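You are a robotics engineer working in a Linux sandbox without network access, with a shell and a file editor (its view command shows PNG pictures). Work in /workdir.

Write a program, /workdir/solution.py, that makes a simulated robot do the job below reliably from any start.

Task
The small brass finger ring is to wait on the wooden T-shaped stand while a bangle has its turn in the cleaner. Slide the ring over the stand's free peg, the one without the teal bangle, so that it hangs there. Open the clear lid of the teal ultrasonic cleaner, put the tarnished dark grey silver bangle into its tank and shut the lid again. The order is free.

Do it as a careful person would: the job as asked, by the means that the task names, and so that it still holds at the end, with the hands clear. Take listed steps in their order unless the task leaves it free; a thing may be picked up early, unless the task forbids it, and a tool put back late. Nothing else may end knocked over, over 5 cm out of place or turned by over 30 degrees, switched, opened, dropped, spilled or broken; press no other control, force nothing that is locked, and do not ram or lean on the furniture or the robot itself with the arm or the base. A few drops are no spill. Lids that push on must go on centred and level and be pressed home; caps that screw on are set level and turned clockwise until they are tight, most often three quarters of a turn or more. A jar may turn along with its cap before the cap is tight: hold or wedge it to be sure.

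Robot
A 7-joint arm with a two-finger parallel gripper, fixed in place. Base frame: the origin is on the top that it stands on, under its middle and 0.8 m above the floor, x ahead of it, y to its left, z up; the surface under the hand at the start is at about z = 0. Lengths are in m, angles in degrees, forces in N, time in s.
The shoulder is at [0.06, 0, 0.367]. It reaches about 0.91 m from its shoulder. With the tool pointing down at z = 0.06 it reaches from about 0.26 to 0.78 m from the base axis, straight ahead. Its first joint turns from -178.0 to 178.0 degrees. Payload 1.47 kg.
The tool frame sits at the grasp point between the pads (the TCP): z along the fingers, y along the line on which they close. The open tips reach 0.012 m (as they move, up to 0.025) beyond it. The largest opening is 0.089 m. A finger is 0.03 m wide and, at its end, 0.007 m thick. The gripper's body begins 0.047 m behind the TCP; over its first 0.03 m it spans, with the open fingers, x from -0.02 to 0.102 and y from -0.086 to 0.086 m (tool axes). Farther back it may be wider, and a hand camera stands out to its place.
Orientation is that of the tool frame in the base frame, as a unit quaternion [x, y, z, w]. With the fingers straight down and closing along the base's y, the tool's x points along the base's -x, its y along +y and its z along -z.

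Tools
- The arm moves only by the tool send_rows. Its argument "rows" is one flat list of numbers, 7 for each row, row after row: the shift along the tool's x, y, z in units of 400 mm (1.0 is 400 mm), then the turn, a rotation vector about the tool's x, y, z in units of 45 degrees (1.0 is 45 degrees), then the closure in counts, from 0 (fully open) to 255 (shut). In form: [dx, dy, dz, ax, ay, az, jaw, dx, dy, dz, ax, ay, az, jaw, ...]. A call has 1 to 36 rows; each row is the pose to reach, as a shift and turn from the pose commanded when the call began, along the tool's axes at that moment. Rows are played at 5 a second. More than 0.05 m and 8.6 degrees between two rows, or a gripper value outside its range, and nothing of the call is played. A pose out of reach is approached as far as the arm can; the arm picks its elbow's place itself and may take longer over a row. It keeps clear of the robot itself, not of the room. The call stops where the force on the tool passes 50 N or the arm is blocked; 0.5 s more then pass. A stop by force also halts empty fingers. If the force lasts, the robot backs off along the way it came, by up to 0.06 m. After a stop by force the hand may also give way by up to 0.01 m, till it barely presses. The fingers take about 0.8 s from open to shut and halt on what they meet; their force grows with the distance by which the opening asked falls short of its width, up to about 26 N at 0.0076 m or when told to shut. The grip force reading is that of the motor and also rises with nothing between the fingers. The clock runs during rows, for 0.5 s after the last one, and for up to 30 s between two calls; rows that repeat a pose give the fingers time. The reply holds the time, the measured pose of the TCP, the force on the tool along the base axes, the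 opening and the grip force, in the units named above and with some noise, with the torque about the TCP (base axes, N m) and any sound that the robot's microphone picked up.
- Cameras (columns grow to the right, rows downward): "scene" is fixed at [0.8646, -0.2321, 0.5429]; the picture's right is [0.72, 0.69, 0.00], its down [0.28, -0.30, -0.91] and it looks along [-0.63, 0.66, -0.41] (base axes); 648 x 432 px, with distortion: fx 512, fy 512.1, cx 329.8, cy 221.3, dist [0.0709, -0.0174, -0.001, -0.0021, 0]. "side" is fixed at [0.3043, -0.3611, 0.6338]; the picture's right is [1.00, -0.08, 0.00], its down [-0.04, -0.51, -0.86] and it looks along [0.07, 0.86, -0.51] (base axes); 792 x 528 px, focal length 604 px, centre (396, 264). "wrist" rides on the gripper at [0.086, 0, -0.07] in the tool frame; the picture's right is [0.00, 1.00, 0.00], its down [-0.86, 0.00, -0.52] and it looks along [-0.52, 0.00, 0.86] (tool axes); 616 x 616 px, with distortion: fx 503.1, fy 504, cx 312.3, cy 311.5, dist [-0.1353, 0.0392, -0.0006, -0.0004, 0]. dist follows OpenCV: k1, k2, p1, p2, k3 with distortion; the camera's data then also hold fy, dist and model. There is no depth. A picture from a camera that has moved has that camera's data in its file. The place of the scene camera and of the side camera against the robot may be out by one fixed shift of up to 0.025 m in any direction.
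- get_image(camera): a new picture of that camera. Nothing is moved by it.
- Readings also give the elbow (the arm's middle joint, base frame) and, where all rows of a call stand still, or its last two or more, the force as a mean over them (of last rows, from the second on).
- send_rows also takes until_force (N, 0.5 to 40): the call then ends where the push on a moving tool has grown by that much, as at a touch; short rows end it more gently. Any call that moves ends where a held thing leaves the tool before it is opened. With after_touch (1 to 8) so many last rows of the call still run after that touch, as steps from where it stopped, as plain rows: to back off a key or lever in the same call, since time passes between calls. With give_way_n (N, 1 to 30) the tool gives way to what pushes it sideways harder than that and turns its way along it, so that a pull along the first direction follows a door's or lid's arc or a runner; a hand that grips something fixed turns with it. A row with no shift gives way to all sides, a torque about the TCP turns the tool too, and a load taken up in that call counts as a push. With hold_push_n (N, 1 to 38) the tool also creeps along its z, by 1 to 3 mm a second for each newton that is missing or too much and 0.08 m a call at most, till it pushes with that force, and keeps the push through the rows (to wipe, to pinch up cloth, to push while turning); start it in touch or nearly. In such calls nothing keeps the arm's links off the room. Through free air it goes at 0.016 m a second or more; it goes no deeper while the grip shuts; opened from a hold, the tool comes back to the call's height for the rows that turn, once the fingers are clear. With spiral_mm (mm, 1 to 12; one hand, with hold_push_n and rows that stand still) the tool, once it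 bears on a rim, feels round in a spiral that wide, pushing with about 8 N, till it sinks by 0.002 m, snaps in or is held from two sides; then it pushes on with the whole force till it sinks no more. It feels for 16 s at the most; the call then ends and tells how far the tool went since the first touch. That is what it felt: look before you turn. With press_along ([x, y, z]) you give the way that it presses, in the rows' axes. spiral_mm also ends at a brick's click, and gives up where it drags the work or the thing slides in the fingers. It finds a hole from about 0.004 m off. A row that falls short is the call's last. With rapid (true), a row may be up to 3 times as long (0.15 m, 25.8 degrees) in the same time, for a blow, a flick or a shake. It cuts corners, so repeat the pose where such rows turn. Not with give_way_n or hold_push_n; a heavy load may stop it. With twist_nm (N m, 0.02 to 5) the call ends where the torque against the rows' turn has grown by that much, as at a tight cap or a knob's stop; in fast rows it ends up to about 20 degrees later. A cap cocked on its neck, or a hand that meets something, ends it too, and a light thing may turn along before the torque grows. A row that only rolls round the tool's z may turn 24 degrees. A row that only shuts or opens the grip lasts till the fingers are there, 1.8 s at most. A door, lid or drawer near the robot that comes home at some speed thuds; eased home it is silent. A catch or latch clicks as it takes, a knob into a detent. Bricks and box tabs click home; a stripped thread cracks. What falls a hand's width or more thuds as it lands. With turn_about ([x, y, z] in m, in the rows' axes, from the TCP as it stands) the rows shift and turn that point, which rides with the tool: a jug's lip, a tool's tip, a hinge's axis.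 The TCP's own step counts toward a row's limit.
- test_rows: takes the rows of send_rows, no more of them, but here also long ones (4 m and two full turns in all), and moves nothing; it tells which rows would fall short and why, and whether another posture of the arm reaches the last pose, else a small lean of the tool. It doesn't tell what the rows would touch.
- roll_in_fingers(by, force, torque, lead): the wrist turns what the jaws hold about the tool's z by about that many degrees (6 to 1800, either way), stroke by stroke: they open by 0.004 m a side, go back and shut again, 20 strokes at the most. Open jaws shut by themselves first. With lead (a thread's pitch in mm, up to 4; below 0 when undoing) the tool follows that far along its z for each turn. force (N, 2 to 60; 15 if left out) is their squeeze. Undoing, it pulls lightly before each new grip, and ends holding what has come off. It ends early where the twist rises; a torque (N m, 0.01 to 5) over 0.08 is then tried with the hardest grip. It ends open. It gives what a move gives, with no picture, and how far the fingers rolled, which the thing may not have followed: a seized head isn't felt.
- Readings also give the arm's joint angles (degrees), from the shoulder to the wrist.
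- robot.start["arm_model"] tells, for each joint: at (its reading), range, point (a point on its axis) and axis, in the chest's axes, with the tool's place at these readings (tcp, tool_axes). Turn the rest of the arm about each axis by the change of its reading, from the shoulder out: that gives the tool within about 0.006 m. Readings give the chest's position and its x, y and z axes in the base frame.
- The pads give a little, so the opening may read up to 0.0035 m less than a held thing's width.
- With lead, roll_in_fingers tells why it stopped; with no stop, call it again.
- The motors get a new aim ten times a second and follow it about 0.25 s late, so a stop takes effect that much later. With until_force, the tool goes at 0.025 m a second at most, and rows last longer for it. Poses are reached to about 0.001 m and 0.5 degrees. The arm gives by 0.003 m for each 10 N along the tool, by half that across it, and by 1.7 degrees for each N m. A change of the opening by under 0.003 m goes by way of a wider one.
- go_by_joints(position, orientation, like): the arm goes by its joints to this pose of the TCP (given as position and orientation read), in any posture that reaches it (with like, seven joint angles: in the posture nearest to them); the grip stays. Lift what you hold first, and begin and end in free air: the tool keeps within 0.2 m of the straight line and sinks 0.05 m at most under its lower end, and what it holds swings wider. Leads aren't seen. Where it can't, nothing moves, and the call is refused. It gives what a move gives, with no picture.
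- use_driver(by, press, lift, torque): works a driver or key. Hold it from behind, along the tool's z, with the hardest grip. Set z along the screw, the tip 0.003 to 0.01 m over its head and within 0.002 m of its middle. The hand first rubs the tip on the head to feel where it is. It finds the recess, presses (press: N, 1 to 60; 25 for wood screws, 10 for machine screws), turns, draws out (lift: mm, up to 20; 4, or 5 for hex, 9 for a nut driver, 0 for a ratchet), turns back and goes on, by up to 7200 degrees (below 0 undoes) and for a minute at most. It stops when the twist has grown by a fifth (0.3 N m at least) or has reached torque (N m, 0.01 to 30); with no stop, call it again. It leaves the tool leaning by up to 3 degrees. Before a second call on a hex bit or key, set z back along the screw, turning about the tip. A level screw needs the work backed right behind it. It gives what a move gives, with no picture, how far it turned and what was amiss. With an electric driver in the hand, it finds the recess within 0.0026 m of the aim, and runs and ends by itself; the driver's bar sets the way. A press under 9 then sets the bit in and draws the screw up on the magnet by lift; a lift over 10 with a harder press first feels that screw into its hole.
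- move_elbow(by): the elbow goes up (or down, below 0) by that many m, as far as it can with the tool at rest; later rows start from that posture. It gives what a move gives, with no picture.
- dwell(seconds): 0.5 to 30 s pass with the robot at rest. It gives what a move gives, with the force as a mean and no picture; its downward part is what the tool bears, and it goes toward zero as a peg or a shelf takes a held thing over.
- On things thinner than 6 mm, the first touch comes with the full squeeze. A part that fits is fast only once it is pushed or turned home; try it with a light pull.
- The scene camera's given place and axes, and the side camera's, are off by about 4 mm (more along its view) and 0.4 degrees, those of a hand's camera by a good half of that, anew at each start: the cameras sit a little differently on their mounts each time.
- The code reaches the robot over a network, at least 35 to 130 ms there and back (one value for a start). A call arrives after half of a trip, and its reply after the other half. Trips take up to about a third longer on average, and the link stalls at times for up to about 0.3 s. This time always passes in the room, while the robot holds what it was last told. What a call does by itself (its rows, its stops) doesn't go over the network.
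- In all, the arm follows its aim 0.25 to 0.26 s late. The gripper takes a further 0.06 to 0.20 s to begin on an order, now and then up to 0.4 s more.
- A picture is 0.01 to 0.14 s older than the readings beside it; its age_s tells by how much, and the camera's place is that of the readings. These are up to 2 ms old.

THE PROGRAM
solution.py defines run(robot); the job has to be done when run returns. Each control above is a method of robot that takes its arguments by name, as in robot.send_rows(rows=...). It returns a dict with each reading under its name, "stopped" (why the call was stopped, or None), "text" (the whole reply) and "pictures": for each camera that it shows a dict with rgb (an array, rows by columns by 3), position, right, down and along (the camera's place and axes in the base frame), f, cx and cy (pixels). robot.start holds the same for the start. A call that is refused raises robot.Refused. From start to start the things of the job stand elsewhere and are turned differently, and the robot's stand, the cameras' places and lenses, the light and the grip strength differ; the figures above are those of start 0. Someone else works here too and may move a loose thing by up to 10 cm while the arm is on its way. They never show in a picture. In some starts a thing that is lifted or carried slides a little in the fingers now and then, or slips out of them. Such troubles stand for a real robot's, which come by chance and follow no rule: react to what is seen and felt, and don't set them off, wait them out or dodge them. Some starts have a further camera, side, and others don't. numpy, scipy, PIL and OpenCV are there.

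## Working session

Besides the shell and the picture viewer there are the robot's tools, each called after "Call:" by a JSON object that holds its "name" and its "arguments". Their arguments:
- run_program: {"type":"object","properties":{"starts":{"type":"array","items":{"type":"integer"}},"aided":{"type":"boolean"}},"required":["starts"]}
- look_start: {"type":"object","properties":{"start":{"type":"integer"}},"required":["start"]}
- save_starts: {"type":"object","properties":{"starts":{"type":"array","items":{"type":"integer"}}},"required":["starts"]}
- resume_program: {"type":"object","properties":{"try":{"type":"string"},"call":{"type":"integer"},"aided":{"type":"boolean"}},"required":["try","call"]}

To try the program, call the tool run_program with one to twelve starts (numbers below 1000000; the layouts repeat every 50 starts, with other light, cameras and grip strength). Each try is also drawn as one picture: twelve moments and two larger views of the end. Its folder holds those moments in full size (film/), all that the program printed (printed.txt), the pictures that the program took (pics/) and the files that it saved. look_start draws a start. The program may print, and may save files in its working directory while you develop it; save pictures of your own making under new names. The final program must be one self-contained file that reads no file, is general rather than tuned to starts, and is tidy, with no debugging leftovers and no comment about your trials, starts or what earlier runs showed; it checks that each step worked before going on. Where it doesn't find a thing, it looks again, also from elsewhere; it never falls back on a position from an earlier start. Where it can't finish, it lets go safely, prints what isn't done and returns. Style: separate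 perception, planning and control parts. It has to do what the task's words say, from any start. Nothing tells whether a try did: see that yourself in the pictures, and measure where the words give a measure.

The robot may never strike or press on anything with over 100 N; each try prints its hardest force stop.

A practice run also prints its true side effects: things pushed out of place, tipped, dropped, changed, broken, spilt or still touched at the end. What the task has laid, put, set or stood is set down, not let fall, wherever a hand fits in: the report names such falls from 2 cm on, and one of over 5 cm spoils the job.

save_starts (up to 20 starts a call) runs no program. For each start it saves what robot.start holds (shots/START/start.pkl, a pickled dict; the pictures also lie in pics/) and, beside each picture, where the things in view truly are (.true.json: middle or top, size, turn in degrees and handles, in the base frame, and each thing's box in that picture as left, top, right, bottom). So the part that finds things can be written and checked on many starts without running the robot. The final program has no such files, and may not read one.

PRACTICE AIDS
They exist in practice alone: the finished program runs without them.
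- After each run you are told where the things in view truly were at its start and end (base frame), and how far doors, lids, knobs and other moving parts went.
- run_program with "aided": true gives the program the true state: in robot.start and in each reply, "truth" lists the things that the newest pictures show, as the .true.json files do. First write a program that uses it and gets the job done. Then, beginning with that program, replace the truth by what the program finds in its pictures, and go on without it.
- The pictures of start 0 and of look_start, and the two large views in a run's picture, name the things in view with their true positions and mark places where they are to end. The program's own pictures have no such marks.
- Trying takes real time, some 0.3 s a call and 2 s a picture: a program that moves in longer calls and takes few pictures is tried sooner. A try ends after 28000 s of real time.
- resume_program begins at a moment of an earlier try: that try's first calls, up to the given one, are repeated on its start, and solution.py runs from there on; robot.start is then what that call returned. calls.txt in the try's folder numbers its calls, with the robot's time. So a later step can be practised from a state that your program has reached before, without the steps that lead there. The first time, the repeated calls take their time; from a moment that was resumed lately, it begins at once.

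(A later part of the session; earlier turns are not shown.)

```bash
cd /workdir && cat src/2_perception.py
```

```text
# ---------------------------------------------------------------------------- perception

def camera_pose(picture):
    axes = np.c_[picture['right'], picture['down'], picture['along']]
    return rigid(picture['position'], Rotation.from_matrix(axes).as_matrix())


def sample(image, pixels):
    pixels = pixels.astype(np.float32)
    return cv2.remap(image, pixels[..., 0], pixels[..., 1], cv2.INTER_LINEAR, borderMode=cv2.BORDER_REPLICATE)


def disc(size):
    return cv2.getStructuringElement(cv2.MORPH_ELLIPSE, (size, size))


def ramp(values, low, high):
    return np.clip((values - low) / (high - low), 0, 1)


class View:
    """A white-balanced picture of the hand camera, with the poses of camera and tool."""

    def __init__(self, picture, tool, mount, gap):
        self.tool, self.pose, self.gap = tool, tool @ mount, gap
        self.focal = np.array([picture['f'], picture.get('fy', picture['f'])])
        self.centre = np.array([picture['cx'], picture['cy']])
        self.distortion = picture.get('dist', np.zeros(5))
        self.rgb = picture['rgb']
        pale = self.rgb[::4, ::4].reshape(-1, 3) + 1.0
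        pale = pale[pale.max(1) <= max(250, np.percentile(pale.max(1), 50))]
        pale = pale[pale.min(1) >= np.percentile(pale.min(1), 65)]
        self.white = np.median(pale, 0).astype(np.float32)
        self.clear = self._beside_hand()
        self.tones = {}

    def _beside_hand(self):
        mask = np.zeros(self.rgb.shape[:2], np.uint8)
        mask[4:-4, 4:-4] = 1
        for box in hand_boxes(self.gap)[:8]:
            pixels = self.project(apply(self.tool, lattice(box, 0.02)))
            cv2.fillConvexPoly(mask, cv2.convexHull(np.clip(pixels, -3000, 3000).astype(np.int32)), 0)
        return cv2.erode(mask, disc(7))

    def project(self, points):
        x, y = np.moveaxis(pinhole(apply(inverse(self.pose), points)), -1, 0)
        k1, k2, p1, p2, k3 = self.distortion
        square = np.minimum(x * x + y * y, 1.5)
        gain = 1 + square * (k1 + square * (k2 + square * k3))
        return np.stack([x * gain + 2 * p1 * x * y + p2 * (square + 2 * x * x),
                         y * gain + 2 * p2 * x * y + p1 * (square + 2 * y * y)], -1) * self.focal + self.centre

    def shows(self, pixels, mask=1):
        """Which pixels lie in the picture, beside the hand and in a mask."""
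        columns, rows = np.moveaxis(np.clip(pixels, 0, np.array(self.clear.shape[::-1]) - 1).astype(int), -1, 0)
        return (self.clear * mask)[rows, columns] > 0

    def tone(self, name):
        """The picture in one tone, on a scale where the table's brightness is about 1."""
        if name not in self.tones:
            self.tones[name] = self._in_tone(name)
        return self.tones[name]

    def _in_tone(self, name):
        red, green, blue = cv2.split(cv2.GaussianBlur(self.rgb / self.white, (0, 0), 0.8))
        light = (red + green + blue) / 3
        total = 3 * light + 0.15
        return {
            'light': lambda: light,
            'dark': lambda: -light,
            'any': lambda: np.log(np.dstack([red, green, blue]) + 0.05),
            'shade': lambda: np.log(light + 0.05),
            'tint': lambda: 10 * (red - blue) / total,
            'warm': lambda: red - blue,
            'red': lambda: red - (green + blue) / 2,
            'yellowness': lambda: (green - blue) / total,
            'ruddiness': lambda: (red - green) / total,
            'colour': lambda: (np.max([red, green, blue], 0) - np.min([red, green, blue], 0)) / total,
            'teal': lambda: ramp((np.minimum(green, blue) - red) / total, 0.015, 0.045),
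            'wood': lambda: ramp((red - blue) / total, 0.06, 0.13) * ramp(red, 0.4, 0.6),
        }[name]()

    def bare(self):
        """Where the picture shows nothing but table: smooth, colourless and not dark."""
        light = self.tone('light')
        rough = cv2.morphologyEx(np.log(light + 0.1), cv2.MORPH_GRADIENT, disc(5)) > 0.25
        return (~rough & (self.tone('colour') < 0.045) & (light > 0.2)).astype(np.uint8)

    def read(self, tone, points):
        """The tone at a 2D array of points in space, and which of them are in sight."""
        pixels = self.project(points)
        return sample(self.tone(tone), pixels), self.shows(pixels)


def find_edges(view, shape, pose, reach, contrast, tone):
    """Pairs a shape's outline with the nearby edges in a picture.

    Gives the outline's points, their edges' pixels and normals, and the outline's number of
    points in sight.
    """
    points, beyond = shape.outline(inverse(pose) @ view.pose)
    pixels = view.project(apply(pose, points))
    normals = unit(view.project(apply(pose, beyond)) - pixels)
    seen = view.shows(pixels)
    points, pixels, normals = points[seen], pixels[seen], normals[seen]
    if not seen.any():
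        return points, pixels, normals, 0
    steps = np.arange(-reach - 1, reach + 1.1, 0.5)
    profile = sample(view.tone(tone or shape.tone), pixels[:, None] + normals[:, None] * steps[:, None])
    fall = profile[:, :-2] - profile[:, 2:]
    if tone == 'any':
        fall = abs(fall).mean(-1)
    peak, height = fall.argmax(1), fall.max(1)
    weight = np.maximum(fall - 0.5 * height[:, None], 0) * (abs(np.arange(fall.shape[1]) - peak[:, None]) <= 4)
    offset = weight @ steps[1:-1] / (weight.sum(1) + 1e-9)
    found = (height > contrast) & (peak > 0) & (peak < fall.shape[1] - 1)
    return points[found], (pixels + normals * offset[:, None])[found], normals[found], len(points)


Fit = collections.namedtuple('Fit', 'pose support count')


def fit_pose(views, shapes, guess, slack, reaches=(10, 6, 4, 3), contrast=0.015, tone=None):
    """Moves shapes from a guessed pose onto their edges in the views.

    slack holds the likely errors of the guess along and about its axes, in mm and degrees.
    The fit's support is the share of the count of outline points in sight that lie on edges.
    """
    scale = np.r_[np.array(slack[:3]) / 1000, np.radians(slack[3:])]
    state = np.zeros(6)
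    for reach in reaches:
        pairs = [(view, *find_edges(view, shape, guess @ twist(state * scale), reach, contrast, tone))
                 for view in views for shape in shapes]

        def misses(trial):
            pose = guess @ twist(trial * scale)
            return np.concatenate([((view.project(apply(pose, points)) - pixels) * normals).sum(1)
                                   for view, points, pixels, normals, _ in pairs])

        slope = (np.array([misses(state + 0.01 * axis) for axis in np.eye(6)]) - misses(state)).T / 0.01
        for _ in range(6):
            miss = misses(state)
            weighted = slope.T * 0.2 / (1 + (miss / max(0.8, reach / 4)) ** 2)
            state = state - np.linalg.solve(weighted @ slope + np.eye(6), weighted @ miss + state)
    count = sum(pair[-1] for pair in pairs)
    return Fit(guess @ twist(state * scale), np.sum(abs(misses(state)) < 1.5) / max(count, 1), count)


def calibrate_mount(views, mount):
    """Corrects the camera's place on the hand by where the open fingers show."""
    for view in views:
        view.clear = np.zeros_like(view.clear)
        view.clear[4:int(0.95 * len(view.clear)), 4:-4] = 1
        view.pose = np.eye(4)
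    shape = fingers(views[0].gap)
    seen_from_camera = Solid(shape.tone, *[apply(inverse(mount), part) for part in shape.parts])
    fit = fit_pose(views, [seen_from_camera], np.eye(4), (3, 3, 3, 0.15, 0.15, 0.15), (30, 15, 6, 3, 3))
    return mount @ inverse(fit.pose), fit.support


def plane_grid(plane, half, cell):
    """A square array of points in the xy plane of a pose."""
    ticks = np.arange(-half, half + cell / 2, cell)
    x, y = np.meshgrid(ticks, ticks)
    return apply(plane, np.stack([x, y, 0 * x], -1)).astype(np.float32)


def match_pattern(views, pattern, cell=0.004, size=320):
    """The upright pose at which a pattern fits the views best, and its score.

    A pattern has layers, each with a tone, a height and weighted groups of points.
    """
    centre = np.mean([view.pose[:2, 3] for view in views], 0)
    spectra = []
    for tone, height, _ in pattern:
        grid = plane_grid(shift(*centre, height), cell * (size - 1) / 2, cell)
        values, seen = map(np.array, zip(*[view.read(tone, grid) for view in views]))
        spectra.append(np.fft.rfft2((values * seen).sum(0) / np.maximum(seen.sum(0), 1)))
    best = None, -np.inf
    for yaw in range(0, 360, 5):
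        product = 0
        for spectrum, (_, _, groups) in zip(spectra, pattern):
            kernel = np.zeros((size, size), np.float32)
            for points, weight in groups:
                columns, rows = -np.round(apply(turn('z', yaw), points)[:, :2] / cell).astype(int).T
                np.add.at(kernel, (rows, columns), weight / len(points))
            product = product + spectrum * np.fft.rfft2(kernel)
        score = np.fft.irfft2(product)
        if score.max() > best[1]:
            best = shift(*grid.reshape(-1, 3)[score.argmax(), :2]) @ turn('z', yaw), score.max()
    return best


def refit_cleaner(views, guess):
    return fit_pose(views, CLEANER + [TAB], guess, (5, 5, 0.3, 0.01, 0.01, 4))


def find_cleaner(views):
    guess, score = match_pattern(views, CLEANER_PATTERN)
    fits = [refit_cleaner(views, guess @ turn('z', yaw)) for yaw in (0, 180)]
    fit = max(fits, key=lambda fit: fit.support)
    print('cleaner', round(score, 2), [float(round(f.support, 2)) for f in fits], fit.count)  # DEV
    return fit.pose if score > 0.5 and fit.support > 0.55 else None


def refit_stand(views, guess):
    fits = [fit_pose(views, [look], guess, (6, 6, 2, 1, 1, 4), (14, 10, 6, 4, 3)) for look in STAND_LOOKS]
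    return max(fits, key=lambda fit: fit.support)


def find_stand(views):
    guess, score = match_pattern(views, STAND_PATTERN)
    fit = refit_stand(views, guess)
    print('stand', round(score, 2), round(fit.support, 2), fit.count)  # DEV
    return fit.pose if score > 0.5 and fit.support > 0.55 else None


def loops(view, hoop, plane, half, tones=('shade', 'tint'), stretches=(np.eye(3),), cell=0.001):
    """The strongest thin loops that show in a plane, each as its strength and its points.

    A loop is the hoop's circle under one of the stretches.
    """
    def moved(image, offset):
        return np.roll(image, -np.round(offset[1::-1] / cell).astype(int), (0, 1))

    grid, spokes = plane_grid(plane, half, cell), circle(16)
    outlines = [spokes @ stretch * hoop.radius for stretch in stretches]
    strength, choice = np.zeros(grid.shape[:2], np.float32), np.zeros(grid.shape[:2], int)
    for tone in tones:
        image, seen = view.read(tone, grid)
        thin = cv2.morphologyEx(image, cv2.MORPH_CLOSE, disc(9)) - cv2.morphologyEx(image, cv2.MORPH_OPEN, disc(9))
        thin = cv2.GaussianBlur(thin * seen, (0, 0), 1.0)
        ridges = [thin - np.maximum(moved(thin, 0.007 * spoke), moved(thin, -0.007 * spoke)) for spoke in spokes]
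        for index, outline in enumerate(outlines):
            score = np.sort(np.dstack([moved(ridge, offset) for ridge, offset in zip(ridges, outline)]))[..., 3:8].mean(-1)
            choice[score > strength] = index
            strength = np.maximum(strength, score)
    peaks = (strength > 0.1) & (strength == cv2.dilate(strength, disc(15)))
    found = [(score, centre + outlines[index] @ plane[:3, :3].T)
             for score, centre, index in zip(strength[peaks], grid[peaks], choice[peaks])]
    return sorted(found, key=lambda loop: -loop[0])[:8]


def colour_mismatch(view, hoop, pose):
    """How far the colour at a pose is from the hoop's; below 1 is a match."""
    core = apply(pose, circle(96) * hoop.radius)[None]
    (yellow, seen), (ruddy, _) = view.read('yellowness', core), view.read('ruddiness', core)
    colour = np.array([yellow[seen].mean(), ruddy[seen].mean()]) if seen.any() else np.ones(2)
    view.last_colour = colour  # DEV
    return np.linalg.norm((colour - hoop.colour) / hoop.colour_slack)


def find_hoops(view, hoop, plane, half):
    """Poses of what looks like the hoop lying in a plane, the best colour match first."""
    found = []
    for strength, points in loops(view, hoop, plane, half):
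        guess = rigid(points.mean(0), plane[:3, :3])
        reach = round(0.003 * view.focal[0] / separation(view.pose, guess)[0])
        fit = fit_pose([view], [hoop], guess, (3, 3, 0.1, 0.1, 0.1, 0.01), (reach, reach // 2 + 1, 3), 0.04)
        mismatch = colour_mismatch(view, hoop, fit.pose)
        if mismatch < 1.1 or hoop is BANGLE or strength > 0.25: print('   ', hoop.name, np.round(fit.pose[:3, 3], 4), 'strength %.2f support %.2f' % (strength, fit.support), fit.count, view.last_colour.round(3), 'mismatch %.2f' % mismatch)  # DEV
        if fit.support > 0.45 and mismatch < 1:
            found.append((mismatch, fit.pose))
    return [pose for _, pose in sorted(found, key=lambda entry: entry[0])]


def hoops_on_table(view, hoop, centre, half):
    return find_hoops(view, hoop, shift(centre[0], centre[1], hoop.wire), half)


def hoops_lying(view, hoop, centre, world):
    """Poses of what looks like the hoop lying near a point: on the table, the tank's floor or the stand's foot."""
    found = [pose for pose in hoops_on_table(view, hoop, centre, 0.2) if world.distance(pose[:3, 3]) > 0]
    for frame, half in ((world.cleaner @ shift(z=TANK_FLOOR), [0.066, 0.043]), (world.stand @ shift(z=0.016), [0.074, 0.042])):
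        if np.linalg.norm(frame[:2, 3] - centre[:2]) < 0.2:
            found += [pose for pose in find_hoops(view, hoop, frame @ shift(z=hoop.wire), 0.09)
                      if (abs(inverse(frame) @ pose)[:2, 3] < half).all()]
    return sorted(found, key=lambda pose: colour_mismatch(view, hoop, pose))


def ellipse_stretches(hoop):
    """The stretches of a hoop's circle that raising and tilting it can bring about."""
    step = 0.003 / hoop.radius
    stretches = []
    for scale, squash in itertools.product(np.arange(1, 1.55, 0.8 * step), np.arange(0, 0.7, step)):
        count = int(1 + 2.5 * squash / step)
        stretches += [scale * (np.eye(3) - squash * np.outer(axis, axis)) for axis in circle(2 * count)[:count]]
    return stretches


def hoops_in_space(views, hoop, centre):
    """Rough poses of hoops that may lie raised or tilted, from the ellipses that they make in two views."""
    eyes = np.array([view.pose[:3, 3] for view in views])
    table, stretches = shift(centre[0], centre[1]), ellipse_stretches(hoop)
    for pair in itertools.product(*[loops(view, hoop, table, 0.15, ['tint'], stretches) for view in views]):
        rays = np.array([points.mean(0) for _, points in pair]) - eyes
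        lengths = np.linalg.lstsq(rays.T * [1, -1], eyes[1] - eyes[0], rcond=None)[0]
        nearest = eyes + rays * lengths[:, None]
        if np.linalg.norm(nearest[0] - nearest[1]) < 0.004:
            yield shift(*nearest.mean(0))
            for view, (_, points) in zip(views, pair):
                flat = pinhole(apply(inverse(view.pose), points))
                for tilt in cv2.solvePnPGeneric(circle(16) * hoop.radius, flat, np.eye(3), None, flags=cv2.SOLVEPNP_IPPE)[1]:
                    yield rigid(nearest.mean(0), view.pose[:3, :3] @ cv2.Rodrigues(np.nan_to_num(tilt))[0])


def place_of(views, hoop, centre, world):
    """The hoop's pose, with its axis upwards, from two views, or None."""
    first, second = [hoops_lying(view, hoop, centre, world) for view in views]
    for one, other in itertools.product(first, second):
        if separation(one, other)[0] < 0.0035:
            return one
    fits = [fit_pose(views, [hoop], guess, (3, 3, 3, 10, 10, 0.01), (6, 4, 3, 3), 0.04)
            for guess in hoops_in_space(views, hoop, centre)]
    for pose, support, count in sorted(fits, key=lambda fit: -fit.support):
        if support > 0.4: print('    loose', hoop.name, fmt(pose), 'support %.2f' % support, count, 'mismatch %.2f' % colour_mismatch(views[0], hoop, pose))  # DEV
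        if support > 0.55 and count > 120 and -0.003 < pose[2, 3] < 0.12 and colour_mismatch(views[0], hoop, pose) < 1:
            if np.ptp(apply(pose, circle(16) * hoop.radius)[:, 2]) < 0.0035:
                pose = shift(*pose[:3, 3])
            sunk = hoop.wire - apply(pose, circle(16) * hoop.radius)[:, 2].min()
            return shift(z=max(0, sunk)) @ (pose if pose[2, 2] > 0 else pose @ DOWN)
    return next(iter(second + first), None)


def place_again(view, hoop, place):
    """The hoop's place refined by a close view; it stays as it was where the view is unclear."""
    seen = [pose for pose in find_hoops(view, hoop, place, 0.07) if separation(pose, place)[0] < 0.01]
    if not seen and view.shows(view.project(apply(place, circle(32) * hoop.radius)), view.bare).mean() > 0.5:
        raise Trouble(f'the {hoop.name} is no longer where it was seen')
    return next(iter(seen), place)


def held_pose(view, hoop, expected):
    """The pose of a held hoop in the tool frame, or None."""
    guess = view.tool @ expected
    fits = [fit_pose([view], [hoop], guess @ shift(x), (3, 0.5, 3, 8, 8, 0.01), (8, 6, 4, 3, 3), 0.04, 'any')
            for x in np.arange(-0.012, 0.0121, 0.003)]
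    fit = max(fits, key=lambda fit: fit.support - 15 * separation(fit.pose, guess)[0])
    print('    held', hoop.name, fmt(inverse(view.tool) @ fit.pose), 'support %.2f' % fit.support, fit.count, 'gap', view.gap)  # DEV
    return inverse(view.tool) @ fit.pose if fit.support > 0.4 else None


def lid_is_shut(view, cleaner):
    """Whether the lid's white tab shows where it lies when the lid is shut."""
    fit = fit_pose([view], [TAB], cleaner, (1, 1, 1, 0.01, 0.01, 0.1), (5, 3), contrast=0.06)
    strip = lattice([-0.026, 0.026, -0.074, -0.061, 0.097, 0.097], 0.001)
    light = view.read('light', apply(fit.pose, strip)[None])[0][0]
    contrast = np.percentile(light[abs(strip[:, 0]) < 0.016], 5) / np.median(light[abs(strip[:, 0]) > 0.021])
    print('    tab', fmt(inverse(cleaner) @ fit.pose), 'support %.2f' % fit.support, fit.count, 'contrast %.2f' % contrast)  # DEV
    return fit.support > 0.4 and contrast > 1.15 and separation(fit.pose, cleaner)[0] < 0.0025


def bangle_in_tank(view, cleaner):
    floor = cleaner @ shift(z=TANK_FLOOR + BANGLE.wire)
    found = loops(view, BANGLE, floor, 0.08)
    print('    tank', [(float(round(s, 2)), (1000 * (p.mean(0) - floor[:3, 3])).round()) for s, p in found])  # DEV
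    return any(strength > 0.15 and np.linalg.norm(points.mean(0) - floor[:3, 3]) < 0.045 for strength, points in found)


def ring_on_peg(view, stand, peg):
    """Whether the ring shows hanging somewhere along a peg."""
    height = PEG[0, 2] + 0.003 + RING.wire - RING.radius
    fits = [fit_pose([view], [RING], stand @ shift(peg, y, height) @ turn('x', 90), (1, 0.5, 2, 8, 15, 0.01), (4, 3), 0.04, 'any')
            for y in np.arange(PEG[1, 1], PEG[0, 1], 0.003)]
    fit = max(fits, key=lambda fit: fit.support)
    print('    hanging', fmt(inverse(stand) @ fit.pose), 'support %.2f' % fit.support, fit.count)  # DEV
    return fit.support > 0.48


def free_peg(view, stand):
    """The x, in the stand's frame, of the peg without the teal bangle."""
    def teal_hoop(x):
        centres = lattice([x - 0.004, x + 0.004, -0.028, 0.012, 0.183, 0.191], 0.002)[:, None]
        spokes = circle(32)[:, [0, 2, 1]]
        on, off = [np.multiply(*view.read('teal', apply(stand, centres + spokes * radius))) for radius in (0.032, 0.022)]
        return (on - off).mean(1).max()

    left, right = teal_hoop(-PEG_X), teal_hoop(PEG_X)
    print('    teal %.2f %.2f' % (left, right))  # DEV
    if abs(left - right) < 0.2:
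        raise Trouble('cannot tell which peg is free')
    return -PEG_X if left < right else PEG_X


class FreeSpace:
    """Space is known to be empty where some view shows bare table, or the hoop at its place, behind it."""

    def __init__(self, views, hoop=None, place=None):
        self.views, self.bare = views, []
        for view in views:
            bare = view.bare.copy()
            if hoop is not None:
                own = view.project(apply(place, circle(32) * (hoop.width / 2 + 0.004)))
                cv2.fillConvexPoly(bare, own.astype(np.int32), 1)
            self.bare.append(cv2.erode(bare, disc(9)))

    def doubts(self, points):
        """Which of the points may be taken by something that stands on the table."""
        doubtful = np.ones(points.shape[:-1], bool)
        for share, (view, bare) in itertools.product((1, 0.6, 0.3), zip(self.views, self.bare)):
            doubtful[doubtful] = ~view.shows(view.project(points[doubtful] * [1, 1, share]), bare)
        return doubtful
```

```bash
cd /workdir && cat src/3_planning.py src/4_control.py
```

```text
# ------------------------------------------------------------------------------ planning

TRAVEL_HEIGHT = 0.14
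CARRY_HEIGHT = 0.035
SQUEEZE = 0.004
DEEP_HOLD = 0.014
OVER_RIM = 0.107
THREADING = [(-0.046, 0.2215), (-0.0375, 0.218), (-0.0292, 0.213), (-0.014, 0.212), (-0.014, 0.2095)]  # y and z on the stand


class Kinematics:
    """The arm's joint chain. Postures are seven joint angles in degrees."""

    EASY = np.array([0, 20, 0, 110, 0, 50, 0.])
    STIFFNESS = np.array([0, 0.2, 2, 0.2, 0.3, 0.05, 0.05])
    MARGINS = np.array([[30, 20, 30, 45, 30, 100, 30], [30, 20, 30, 10, 30, 20, 30]])

    def __init__(self, start):
        model = start['arm_model']
        chest = rigid(start['chest position'], np.transpose(start['chest axes']))
        self.known = np.array(model['at'])
        self.low, self.high = np.transpose(model['range'])
        self.points = apply(chest, model['point'])
        self.axes = unit(np.array(model['axis']) @ chest[:3, :3].T)
        self.tool = chest @ rigid(model['tcp'], np.transpose(model['tool_axes']))
        self.shoulder, elbow, wrist = self.points[[0, 3, 5]]
        sideways, self.hand_length = np.split(apply(inverse(self.tool), wrist), [2])
        self.span = sum(map(np.linalg.norm, (elbow - self.shoulder, wrist - elbow, sideways)))

    def chain(self, posture):
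        """The joints' points and axes and the tool's pose."""
        moved, points, axes = np.eye(4), [], []
        for point, axis, angle in zip(self.points, self.axes, np.radians(posture - self.known)):
            points.append(apply(moved, point))
            axes.append(moved[:3, :3] @ axis)
            rotation = cv2.Rodrigues(axis * angle)[0]
            moved = moved @ rigid(point - rotation @ point, rotation)
        return np.array(points), np.array(axes), moved @ self.tool

    def wrist_angle(self, pose):
        """About where the last joint stands in a pose that points down."""
        return wrap(heading(pose[:3, 3] - self.shoulder) - heading(pose[:, 0]))

    def _crowding(self, posture):
        return posture - np.clip(posture, self.low + self.MARGINS[0], self.high - self.MARGINS[1])

    def strain(self, posture):
        """How awkward a posture is: far from the easy one or near the joints' limits."""
        return (self.STIFFNESS @ (posture - self.EASY) ** 2 + 20 * np.sum(self._crowding(posture) ** 2)) / 1e4

    def refine(self, pose, posture):
        """The least strained posture near the given one that reaches the pose, or None."""
        for _ in range(40):
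            points, axes, tool = self.chain(posture)
            error = np.r_[pose[:3, 3] - tool[:3, 3], 0.3 * cv2.Rodrigues(pose[:3, :3] @ tool[:3, :3].T)[0].ravel()]
            jacobian = np.c_[np.cross(axes, tool[:3, 3] - points), 0.3 * axes].T * np.radians(1)
            crowding = self._crowding(posture)
            pull = self.STIFFNESS * (posture - self.EASY) + 20 * crowding
            give = self.STIFFNESS + 20 * (crowding != 0) + 0.5
            weight = 1e9
            step = np.linalg.solve(weight * jacobian.T @ jacobian + np.diag(give), weight * jacobian.T @ error - pull)
            posture = np.clip(posture + step / max(1, abs(step).max() / 20), self.low + 1, self.high - 1)
            if abs(step).max() < 0.5:
                break
        distance, angle = separation(self.chain(posture)[2], pose)
        return posture if distance < 0.003 and angle < 0.6 else None

    def follow(self, poses, posture):
        """The postures that lead on from one through some poses, or None."""
        postures = []
        for pose in poses:
            posture = None if posture is None else self.refine(pose, posture)
            postures.append(posture)
        return None if posture is None else postures

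    def solve(self, pose):
        """The least strained posture that reaches the pose, or None."""
        if np.linalg.norm(pose[:3, 3] + pose[:3, 2] * self.hand_length - self.shoulder) > self.span - 0.006:
            return None
        bearing = heading(pose[:3, 3] - self.shoulder)
        found = []
        for forearm in (0, -70, 70):
            seed = self.EASY + [bearing, 0, 0, 0, forearm, 0, 0]
            roll = inverse(self.chain(seed)[2]) @ pose
            seed[6] = np.clip(heading([roll[0, 0] + roll[1, 1], roll[1, 0] - roll[0, 1]]), -160, 160)
            found.append(self.refine(pose, seed))
        return min((posture for posture in found if posture is not None), key=self.strain, default=None)


class World:
    """What is known of the bench."""

    def __init__(self):
        self.cleaner = self.stand = self.free_peg = None
        self.lid = 0.0
        self.sightings = {RING: [], BANGLE: []}

    def distance(self, points):
        """Signed distance of points from the known obstacles."""
        if self.cleaner is None:
            return np.ones(points.shape[:-1])
        return np.min([cleaner_distance(apply(inverse(self.cleaner), points)),
                       lid_distance(apply(inverse(self.cleaner @ lid_turn(self.lid)), points)),
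                       stand_distance(apply(inverse(self.stand), points), self.free_peg)], 0)


# hold: the hoop's pose in the tool frame; yaw: the tool's turn about the hoop's axis;
# square: whether the hoop is held level, across its middle.
Grasp = collections.namedtuple('Grasp', 'hold yaw lean opening width square')


def tool_at(place, grasp):
    """The tool's pose for a grasp on a hoop that lies at a place."""
    return place @ turn('z', grasp.yaw) @ DOWN @ inverse(grasp.hold)


def grasps_on(hoop):
    """All grasps worth trying: across the hoop or on the bangle's wire, upright or leaning."""
    styles = [(0, hoop.width + (0.0085 if hoop is RING else 0.012), hoop.width)]
    if hoop is BANGLE:
        styles += [(side * hoop.radius, 0.018, 2 * hoop.wire) for side in (-1, 1)]
    for offset, opening, width in styles:
        tips = shift(z=fingertip(width))
        holds = [(0, tips @ shift(x)) for x in (0, 0.006, -0.006, 0.011, -0.011)]
        holds += [(side * lean, tips @ shift(-0.015 * side) @ turn('y', -side * lean) @ shift(0.0008 * side))
                  for lean in (8, 15, 22, 30, 40, 50, 58) for side in (1, -1)]
        for (lean, hold), yaw in itertools.product(holds, range(0, 360, 15)):
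            yield Grasp(hold @ shift(0, offset, -hoop.wire), yaw, lean, opening, width, offset == 0 and lean == 0)


@functools.cache
def hooks_in(hoop):
    """Tool poses, over a hoop that lies on the xy plane, with a corner of the shut fingers set to draw it along x.

    The corner fits into the hoop, and its leading side is steep enough not to ride over the wire.
    """
    tip = lattice([-0.015, 0.015, -0.007, 0.007, fingertip(0) - 0.008, fingertip(0)], 0.0005)
    poses = []
    for yaw, roll, pitch, side in itertools.product(range(0, 360, 30), range(-48, 49, 12), (12, 22, 35, 48, 62), (1, -1)):
        pose = turn('z', yaw) @ turn('x', roll) @ turn('y', side * pitch) @ DOWN
        points = apply(pose, tip)
        x, y, z = points[points[:, 2] < points[:, 2].min() + 0.0025].T
        offset = np.array([hoop.radius - 0.004 - x.max(), -y.mean(), -z.min()])
        overhang = x.max() - x[z < z.min() + 0.0001].max()
        if np.hypot(x + offset[0], y + offset[1]).max() < hoop.radius and overhang < 0.0021:
            poses.append(shift(*offset) @ pose)
    return np.array(poses)


def lowest(pose, gap):
    """The height of the hand's lowest point."""
    return apply(pose, hand_points(gap))[:, 2].min()


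def at_height(pose, gap, height):
    """The pose moved up or down until the hand's lowest point is at a height."""
    return shift(z=height - lowest(pose, gap)) @ pose


def drawn_back(pose, gap, height):
    """The pose drawn back along the tool, by 3 cm at least, until the hand's lowest point is at a height."""
    return pose @ shift(z=min(-0.03, (height - lowest(pose, gap)) / pose[2, 2]))


def lid_turn(angle):
    return HINGE @ turn('x', -angle) @ inverse(HINGE)


class LidSwing:
    """Poses in which the fingers cage the lid's tab, in line with the lid."""

    OPENING, CAGE = 0.024, 0.012

    def __init__(self, cleaner, roll, lean):
        self.hinge, self.roll, self.lean = cleaner @ HINGE, roll, lean

    def at(self, angle, back=0.0):
        """The pose at a lid angle, drawn back from the tab by a distance."""
        lean = np.interp(angle, [20, 90], [0, self.lean])
        radius = np.interp(angle, [8, 24], [0.129, 0.118]) + 0.016 * abs(np.sin(np.radians(lean))) + back
        dip = np.interp(angle, [0, 30], [10, 0])
        return (self.hinge @ turn('x', -angle) @ shift(y=-radius) @ turn('x', -dip) @ turn('z', -lean)
                @ turn('x', -90) @ turn('z', self.roll) @ shift(z=-0.025))

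    def clear_of(self, angle):
        """A pose in free air before the tab."""
        pose = self.at(angle, 0.06)
        return at_height(pose, self.OPENING, max(TRAVEL_HEIGHT, lowest(pose, self.OPENING)))

    def arc(self, start, end):
        return [self.at(angle) for angle in np.linspace(start, end, int(abs(end - start) / 2) + 2)]

    def angle_of(self, tool):
        _, y, z = apply(inverse(self.hinge) @ tool, [0, 0, 0.025])
        return heading([-y, z])


def at_stand(stand, x, y, z, roll=90):
    """A pose that faces the stand, pitched down so as to suit both a peg's shaft and its raised end."""
    return stand @ shift(x, y, z) @ turn('x', -110) @ turn('z', roll)


def at_cleaner(cleaner, x, y, z):
    """A pose that points down, with the camera away from the open lid."""
    return cleaner @ shift(x, y, z) @ turn('z', -90) @ DOWN


def cheapest_way(toll, start, end):
    """The cells of the cheapest way between two cells of a map of tolls."""
    toll = np.pad(toll[1:-1, 1:-1], 1, constant_values=np.inf)
    steps = [step for step in itertools.product((-1, 0, 1), repeat=2) if any(step)]
    cost = np.full(toll.shape, np.inf)
    cost[end] = 0
    for _ in range(2 * len(toll)):
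        cost = np.min([cost] + [np.roll(cost, step, (0, 1)) + toll * np.hypot(*step) for step in steps], 0)
    way = [start]
    while way[-1] != end:
        row, column = way[-1]
        down, right = min(steps, key=lambda step: cost[row + step[0], column + step[1]] + toll[row, column] * np.hypot(*step))
        way.append((row + down, column + right))
    return way


class Planner:
    """Chooses viewpoints, grasps and routes that the arm reaches and that keep clear."""

    CLUTTER_HEIGHT = 0.1

    def __init__(self, kinematics, world, mount):
        self.kinematics, self.world, self.mount = kinematics, world, mount

    def room(self, points):
        return self.world.distance(points).min()

    def doubt(self, points, space):
        """How many of the points may meet something unknown on the bench."""
        return space.doubts(points[points[:, 2] < self.CLUTTER_HEIGHT]).sum()

    def forearm_room(self, posture):
        joints = self.kinematics.chain(posture)[0]
        forearm = np.linspace(joints[3], joints[5], 8)[2:]
        return min(self.room(forearm), forearm[:, 2].min() - self.CLUTTER_HEIGHT) - 0.05

    def travel_room(self, posture, gap):
        """The room round hand and forearm, with everything low on the bench counted as taken."""
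        hand = apply(self.kinematics.chain(posture)[2], hand_points(gap))
        column = box_distance(hand - self.kinematics.shoulder, [-0.07, 0.07, -0.07, 0.07, -1, 0.07]).min()
        return min(self.room(hand), hand[:, 2].min() - self.CLUTTER_HEIGHT, column, self.forearm_room(posture))

    def route(self, start, end, gap, stride):
        """The postures to go through from one posture to another, at most a stride in degrees apart, or None."""
        def tucked(posture):
            bearing = heading(self.kinematics.chain(posture)[2][:3, 3] - self.kinematics.shoulder)
            return np.array([bearing, -30, 0, 140, 0, 35, posture[6]])

        def raised(height, *postures):
            higher = [self.kinematics.refine(shift(z=height) @ self.kinematics.chain(posture)[2], posture) for posture in postures]
            return [posture for posture in higher if posture is not None]

        def divided(path, step):
            return [posture for a, b in zip(path, path[1:])
                    for posture in np.linspace(a, b, int(abs(b - a).max() / step) + 2)[1:]]

        needed = min(0.025, self.travel_room(start, gap) - 0.003, self.travel_room(end, gap) - 0.003)
        for vias in ([], raised(0.05, (start + end) / 2), raised(0.12, (start + end) / 2), raised(0.1, start, end),
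                     [tucked(start)], [tucked(end)], [tucked(start), tucked(end)],
                     [*raised(0.1, start), tucked(start), tucked(end), *raised(0.1, end)]):
            if all(self.travel_room(posture, gap) >= needed for posture in divided([start, *vias, end], 5)):
                return divided([start, *vias, end], stride)
        return None

    def is_straight(self, start, end, posture, gap):
        """Whether the hand can go from one pose to another in a straight line."""
        poses = [blend(start, end, share) for share in np.linspace(0, 1, 9)[1:]]
        hand = np.vstack([apply(pose, hand_points(gap)) for pose in poses])
        print('    straight', self.room(hand))  # DEV
        return self.room(hand) > 0.006 and self.kinematics.follow(poses, posture) is not None

    def ranked(self, choices, posture, gap):
        """Of (pose, penalty) pairs, the clear and reachable (pose, posture) pairs, best first."""
        rated = []
        for pose, penalty in sorted(choices, key=lambda choice: choice[1]):
            goal = self.kinematics.solve(pose) if len(rated) < 12 else None
            if goal is not None and self.travel_room(goal, gap) > 0.02:
                rated.append((penalty + self.kinematics.strain(goal) + abs(goal - posture).max() / 2000, pose, goal))
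        return [entry[1:] for entry in sorted(rated, key=lambda entry: entry[0])]

    def camera_on(self, target, distance, yaw, pitch):
        """The tool's pose from which the camera sees a target, pitched from straight down towards yaw."""
        camera = shift(*target) @ turn('z', yaw) @ turn('y', -pitch) @ DOWN @ turn('z', 90) @ shift(z=-distance)
        return camera @ inverse(self.mount)

    def survey_poses(self, tool):
        """High views all over the arm's reach, those nearest to the tool first."""
        own = heading(tool[:3, 3] - self.kinematics.shoulder)
        for bearing in sorted(range(-75, 76, 30), key=lambda bearing: abs(bearing - np.clip(own, -30, 30) - 1)):
            target = apply(shift(*self.kinematics.shoulder[:2]) @ turn('z', bearing), [0.5, 0, 0])
            yield self.camera_on(target, 0.53, bearing, 9)

    def viewpoints(self, target, distance, direction, unlike=None):
        """Poses that show a target, with penalties for straying from a direction and for a blocked sight.

        Those that see it from much the same side as the view given as unlike are left out.
        """
        bearing = heading(np.subtract(target, self.kinematics.shoulder))
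        for yaw, pitch, extra in itertools.product(bearing + np.arange(-135, 136, 45), (-35, -18, 0, 18, 35), (0, 0.08)):
            pose = self.camera_on(target, distance + extra, yaw, pitch)
            camera = pose @ self.mount
            if unlike is None or -camera[:3, 2] @ unit(unlike.pose[:3, 3] - target) < np.cos(np.radians(22)):
                blocked = self.room(np.linspace(target, camera[:3, 3], 30)[3:]) < 0.008
                yield pose, np.linalg.norm(camera[:3, 2] + unit(direction)) + 3 * extra + blocked

    def cheapest_reach(self, choices, space):
        """Of (cost, pose, gap, result) choices, the result of the best one that the hand can come down to, or None."""
        best, least = None, np.inf
        for cost, pose, gap, result in sorted(choices, key=lambda choice: choice[0]):
            hand = apply(pose, hand_points(gap))
            if cost < least and self.room(hand[::8] + [0, 0, 0.006]) > 0.004:
                room = self.room(np.vstack([hand + [0, 0, 0.006]] + [hand - back * pose[:3, 2] for back in (0.02, 0.05, 0.09)]))
                cost += self.doubt(hand, space) / 30 + 30 * max(0, 0.02 - room) if room > 0.004 else np.inf
                postures = cost < least and self.descent(pose, gap)
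                if postures and cost + max(map(self.kinematics.strain, postures)) < least:
                    best, least = result, cost + max(map(self.kinematics.strain, postures))
        print('    reach', best[1:] if isinstance(best, Grasp) else best and (fmt(best[0]), best[1].round(3)), 'cost %.2f' % least)  # DEV
        return best

    def grasp(self, hoop, place, goal, space, failed):
        """The grasp that is least likely to disturb anything and needs little turning towards a goal pose, or None."""
        choices = []
        for grasp in grasps_on(hoop):
            pose = tool_at(place, grasp)
            cost = 50 * abs(grasp.hold[0, 3]) if grasp.square else 1.5 + abs(grasp.lean) / 20
            cost += abs(self.kinematics.wrist_angle(pose) - self.kinematics.wrist_angle(goal)) / 400
            failures = sum(grasp.width == other.width and abs(wrap(2 * (grasp.yaw - other.yaw))) < 50
                           for spot, other in failed if separation(spot, place)[0] < 0.005)
            if failures < 2 and pose[2, 2] < -0.5 and lowest(pose, grasp.opening) > -0.003:
                choices.append((cost + failures, pose, grasp.opening, grasp))
        return self.cheapest_reach(choices, space)

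    def drag(self, hoop, place, space):
        """A pose in which the shut fingers hook the hoop, and the shift that draws it towards the open."""
        wire = apply(place, circle(16) * hoop.radius)
        column = place[:3, 3] + np.outer([0.03, 0.08, 0.14, 0.2], [0, 0, 1])
        slides = [slide for slide in np.r_[circle(16) * 0.038, circle(16) * 0.02]
                  if self.room(np.linspace(wire, wire + slide, 4)[1:]) > -0.001]
        for slide in sorted(slides, key=lambda slide: -np.log(self.world.distance(column + slide).clip(0.002)).sum())[:16:2]:
            floor = shift(*place[:2, 3], wire[:, 2].min() - hoop.wire) @ turn('z', heading(slide))
            choices = [(abs(pose[2, 2] + 0.8), pose, 0, (pose, slide)) for pose in floor @ hooks_in(hoop)
                       if lowest(pose, 0) > -0.003 and self.room(apply(pose, hand_points(0)[::4]) + slide + [0, 0, 0.008]) > 0.004]
            best = self.cheapest_reach(choices, space)
            if best is not None:
                return best
        raise Trouble(f'the {hoop.name} lies where the hand cannot get at it')

    def descent(self, pose, gap):
        """The postures at the bottom and top of a descent along the tool to a pose, or None."""
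        postures = self.kinematics.follow([pose, drawn_back(pose, gap, TRAVEL_HEIGHT)], self.kinematics.solve(pose))
        if postures and self.forearm_room(postures[0]) > 0 and self.travel_room(postures[1], gap) > 0.012:
            return postures
        return None

    def handy_spot(self, hoop, grasp, near, space):
        """The tool's pose for laying a held hoop on a bare place nearby that the arm reaches with ease."""
        patch = np.vstack([circle(32) * radius for radius in np.arange(0.005, hoop.width / 2 + 0.035, 0.006)])
        rated = []
        for step in lattice([-0.3, 0.3, -0.3, 0.3, 0, 0], 0.02):
            spot = shift(*(near[:2, 3] + step[:2]), hoop.wire)
            radius = np.linalg.norm(spot[:2, 3] - self.kinematics.shoulder[:2])
            cost = 20 * space.doubts(apply(spot, patch)).mean() + np.linalg.norm(step)
            cost += 10 * max(0, abs(radius - 0.48) - 0.15) + 30 * max(0, 0.08 - self.room(spot[None, :3, 3]))
            rated.append((cost, spot))
        for _, spot in sorted(rated, key=lambda entry: entry[0])[:60]:
            pose = tool_at(spot, grasp._replace(yaw=heading(near[:, 1]) + 90))
            if self.room(apply(pose, hand_points(grasp.opening))) > 0.015 and self.descent(pose, grasp.opening):
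                return pose
        raise Trouble(f'there is no place to lay the {hoop.name} down')

    def low_way(self, start, end, load, space):
        """Spots on the table over which a load, given in the tool frame, gets best from one pose to another."""
        outline = np.vstack([apply(pose, load) - pose[:3, 3] * [1, 1, 0] for pose in (start, blend(start, end, 0.5), end)])
        cell = 0.01
        grid = plane_grid(shift(*(start + end)[:2, 3] / 2), 0.45, cell)
        toll = 1.0 + 100 * (abs(np.linalg.norm((grid - self.kinematics.shoulder)[..., :2], axis=-1) - 0.48) > 0.26)
        for height in (CARRY_HEIGHT, 0.06, 0.085):
            footprint = np.zeros((41, 41))
            columns, rows = np.clip(outline[abs(outline[:, 2] - height) < 0.0125, :2] / cell + 20.5, 0, 40).astype(int).T
            footprint[rows, columns] = 1
            layer = grid + [0, 0, height]
            taken = 0.1 * space.doubts(layer) + 5.0 * (self.world.distance(layer) < 0.008)
            toll += cv2.filter2D(taken, -1, cv2.dilate(footprint, disc(3)))
        ends = [tuple(np.round((pose[:2, 3] - grid[0, 0, :2]) / cell).astype(int)[::-1]) for pose in (start, end)]
        return np.array([start[:2, 3], *[grid[index][:2] for index in cheapest_way(toll, *ends)[1:-1]], end[:2, 3]])

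    def low_path(self, start, posture, end, hoop, grasp, space):
        """Poses that carry a hoop just above the table to beneath an end pose, or None."""
        end = at_height(end, grasp.width, CARRY_HEIGHT)
        load = np.r_[hand_points(grasp.width), apply(grasp.hold, circle(24) * hoop.width / 2)]
        way = self.low_way(start, end, load, space)
        spin = wrap(heading(end[:, 1]) - heading(start[:, 1]))
        for height, detour, turning in itertools.product(
                (CARRY_HEIGHT, 0.06), (0, -360 * np.sign(spin)), ((0.1, 0.9), (0, 0.5), (0.5, 1))):
            shares = np.linspace(0, 1, int(max(len(way) / 3, abs(spin + detour) / 20)) + 2)[1:]
            path = []
            for share, turned in zip(shares, ramp(shares, *turning)):
                pose = turn('z', detour * turned) @ blend(start, end, turned)
                pose[:2, 3] = way[round(share * (len(way) - 1))]
                path.append(at_height(pose, grasp.width, height))
            swept = np.vstack([apply(blend(a, b, share), load) for a, b in zip([start] + path, path) for share in (0.33, 0.67, 1)])
            print('      low', height, detour, turning, len(path), 'room %.3f' % self.room(swept), 'doubt', self.doubt(swept, space))  # DEV
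            clear = self.room(swept) > min(0.006, self.room(apply(start, load)) - 0.001) and self.doubt(swept, space) < 150
            if clear and self.kinematics.follow(path, posture):
                return path
        return None

    def lid_swing(self):
        """The way of holding the tab that is easiest on the arm over the lid's whole travel."""
        rated = []
        for roll in (0, 180):
            for lean in (0, 15, -15, 25, -25):
                swing = LidSwing(self.world.cleaner, roll, lean)
                poses = [swing.at(angle) for angle in np.linspace(0, LID_OPEN, 8)] + [swing.clear_of(max(LID_OPEN + 1, self.world.lid))]
                postures = self.kinematics.follow(poses, self.kinematics.solve(poses[0]))
                if postures and self.ranked([(poses[-1], 0)], postures[-1], swing.OPENING):
                    hand = np.vstack([apply(inverse(self.world.stand) @ pose, hand_points(swing.OPENING)) for pose in poses])
                    room = stand_distance(hand, self.world.free_peg).min()
                    strain = np.mean([self.kinematics.strain(posture) for posture in postures])
                    if room > 0.01:
                        rated.append((strain + abs(lean) / 1000 + 10 * max(0, 0.04 - room), swing))
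        if not rated:
            raise Trouble('the arm cannot follow the lid')
        print('    swings', [(s.roll, s.lean, float(round(c, 3))) for c, s in rated])  # DEV
        return min(rated, key=lambda entry: entry[0])[1]


# ------------------------------------------------------------------------------- control

class Arm:
    """Moves the tool and the fingers and keeps the latest readings."""

    ROW_UNITS = np.r_[[0.4] * 3, [np.radians(45)] * 3]

    def __init__(self, robot):
        self.robot = robot
        self.opening = WIDE_OPEN
        self._read(robot.start)
        self.aim = self.pose
        self.trail = []

    def _read(self, reply):
        self.pose = rigid(reply['position'], Rotation.from_quat(reply['orientation']).as_matrix())
        self.posture = np.array(reply['joint angles'])
        self.gap, self.squeeze = reply['finger_gap'], reply['grip_force']
        return reply['stopped']

    @property
    def span(self):
        """The gap between the fingers, rounded for planning."""
        return round(self.gap, 3)

    def _path(self, poses, step):
        path = [self.aim]
        for pose in poses:
            last = path[-1]
            distance, angle = separation(last, pose)
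            count = int(max(distance / step, angle / 7.5)) + 1
            path += [blend(last, pose, k / count) for k in range(1, count + 1)]
        return path[1:]

    def _play(self, path, **options):
        closure = 255 * (1 - self.opening / WIDE_OPEN)
        for first in range(0, len(path), 36):
            part = path[first:first + 36]
            rows = [np.r_[untwist(inverse(self.aim) @ pose) / self.ROW_UNITS, closure] for pose in part]
            stopped = self._read(self.robot.send_rows(rows=np.ravel(rows).tolist(), **options))
            self.aim = self.pose if stopped else part[-1]
            if stopped:
                return stopped
        return None

    def move(self, *poses, step=0.02, **options):
        """Goes through poses in straight lines, by a step in each row."""
        path = self._path(poses, step)
        stopped = self._play(path + path[-1:] * 2, **options)
        distance, angle = separation(self.pose, poses[-1])
        if stopped or distance > 0.01 or angle > 4:
            self.aim = self.pose
            raise Trouble(stopped or 'the arm fell short of its aim')

    def trim(self, pose, tolerance=0.001):
        """Corrects for the arm's sag until the tool stands at a pose."""
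        for _ in range(4):
            print('      trim', (1000 * (self.pose - pose)[:3, 3]).round(1), round(separation(self.pose, pose)[1], 2))  # DEV
            if separation(self.pose, pose)[0] < tolerance:
                break
            self.aim = self.pose
            self.move(pose, step=0.002)

    def feel(self, *poses, force, step=0.004):
        """Goes slowly through poses until the tool touches something; tells whether it did."""
        return bool(self._play(self._path(poses, step), until_force=force))

    def mark(self):
        """Notes the present pose as part of the way back out of a tight place."""
        self.trail.append(self.aim)

    def back_out(self):
        while self.trail:
            self.move(self.trail[-1], step=np.clip(separation(self.aim, self.trail[-1])[0] / 5, 0.003, 0.02))
            self.trail.pop()

    def grip(self, opening):
        self.opening = opening
        self._play([self.aim] * 3)

    def swing(self, pose, posture):
        """Goes to a pose by the joints."""
        stopped = self._read(self.robot.go_by_joints(
            position=pose[:3, 3].tolist(), orientation=Rotation.from_matrix(pose[:3, :3]).as_quat().tolist(),
            like=posture.tolist()))
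        self.aim = self.pose if stopped else pose
        if stopped:
            raise Trouble(stopped)

    def picture(self):
        self._read(self.robot.dwell(seconds=0.5))
        return self.robot.get_image(camera='wrist')['pictures']['wrist']
```

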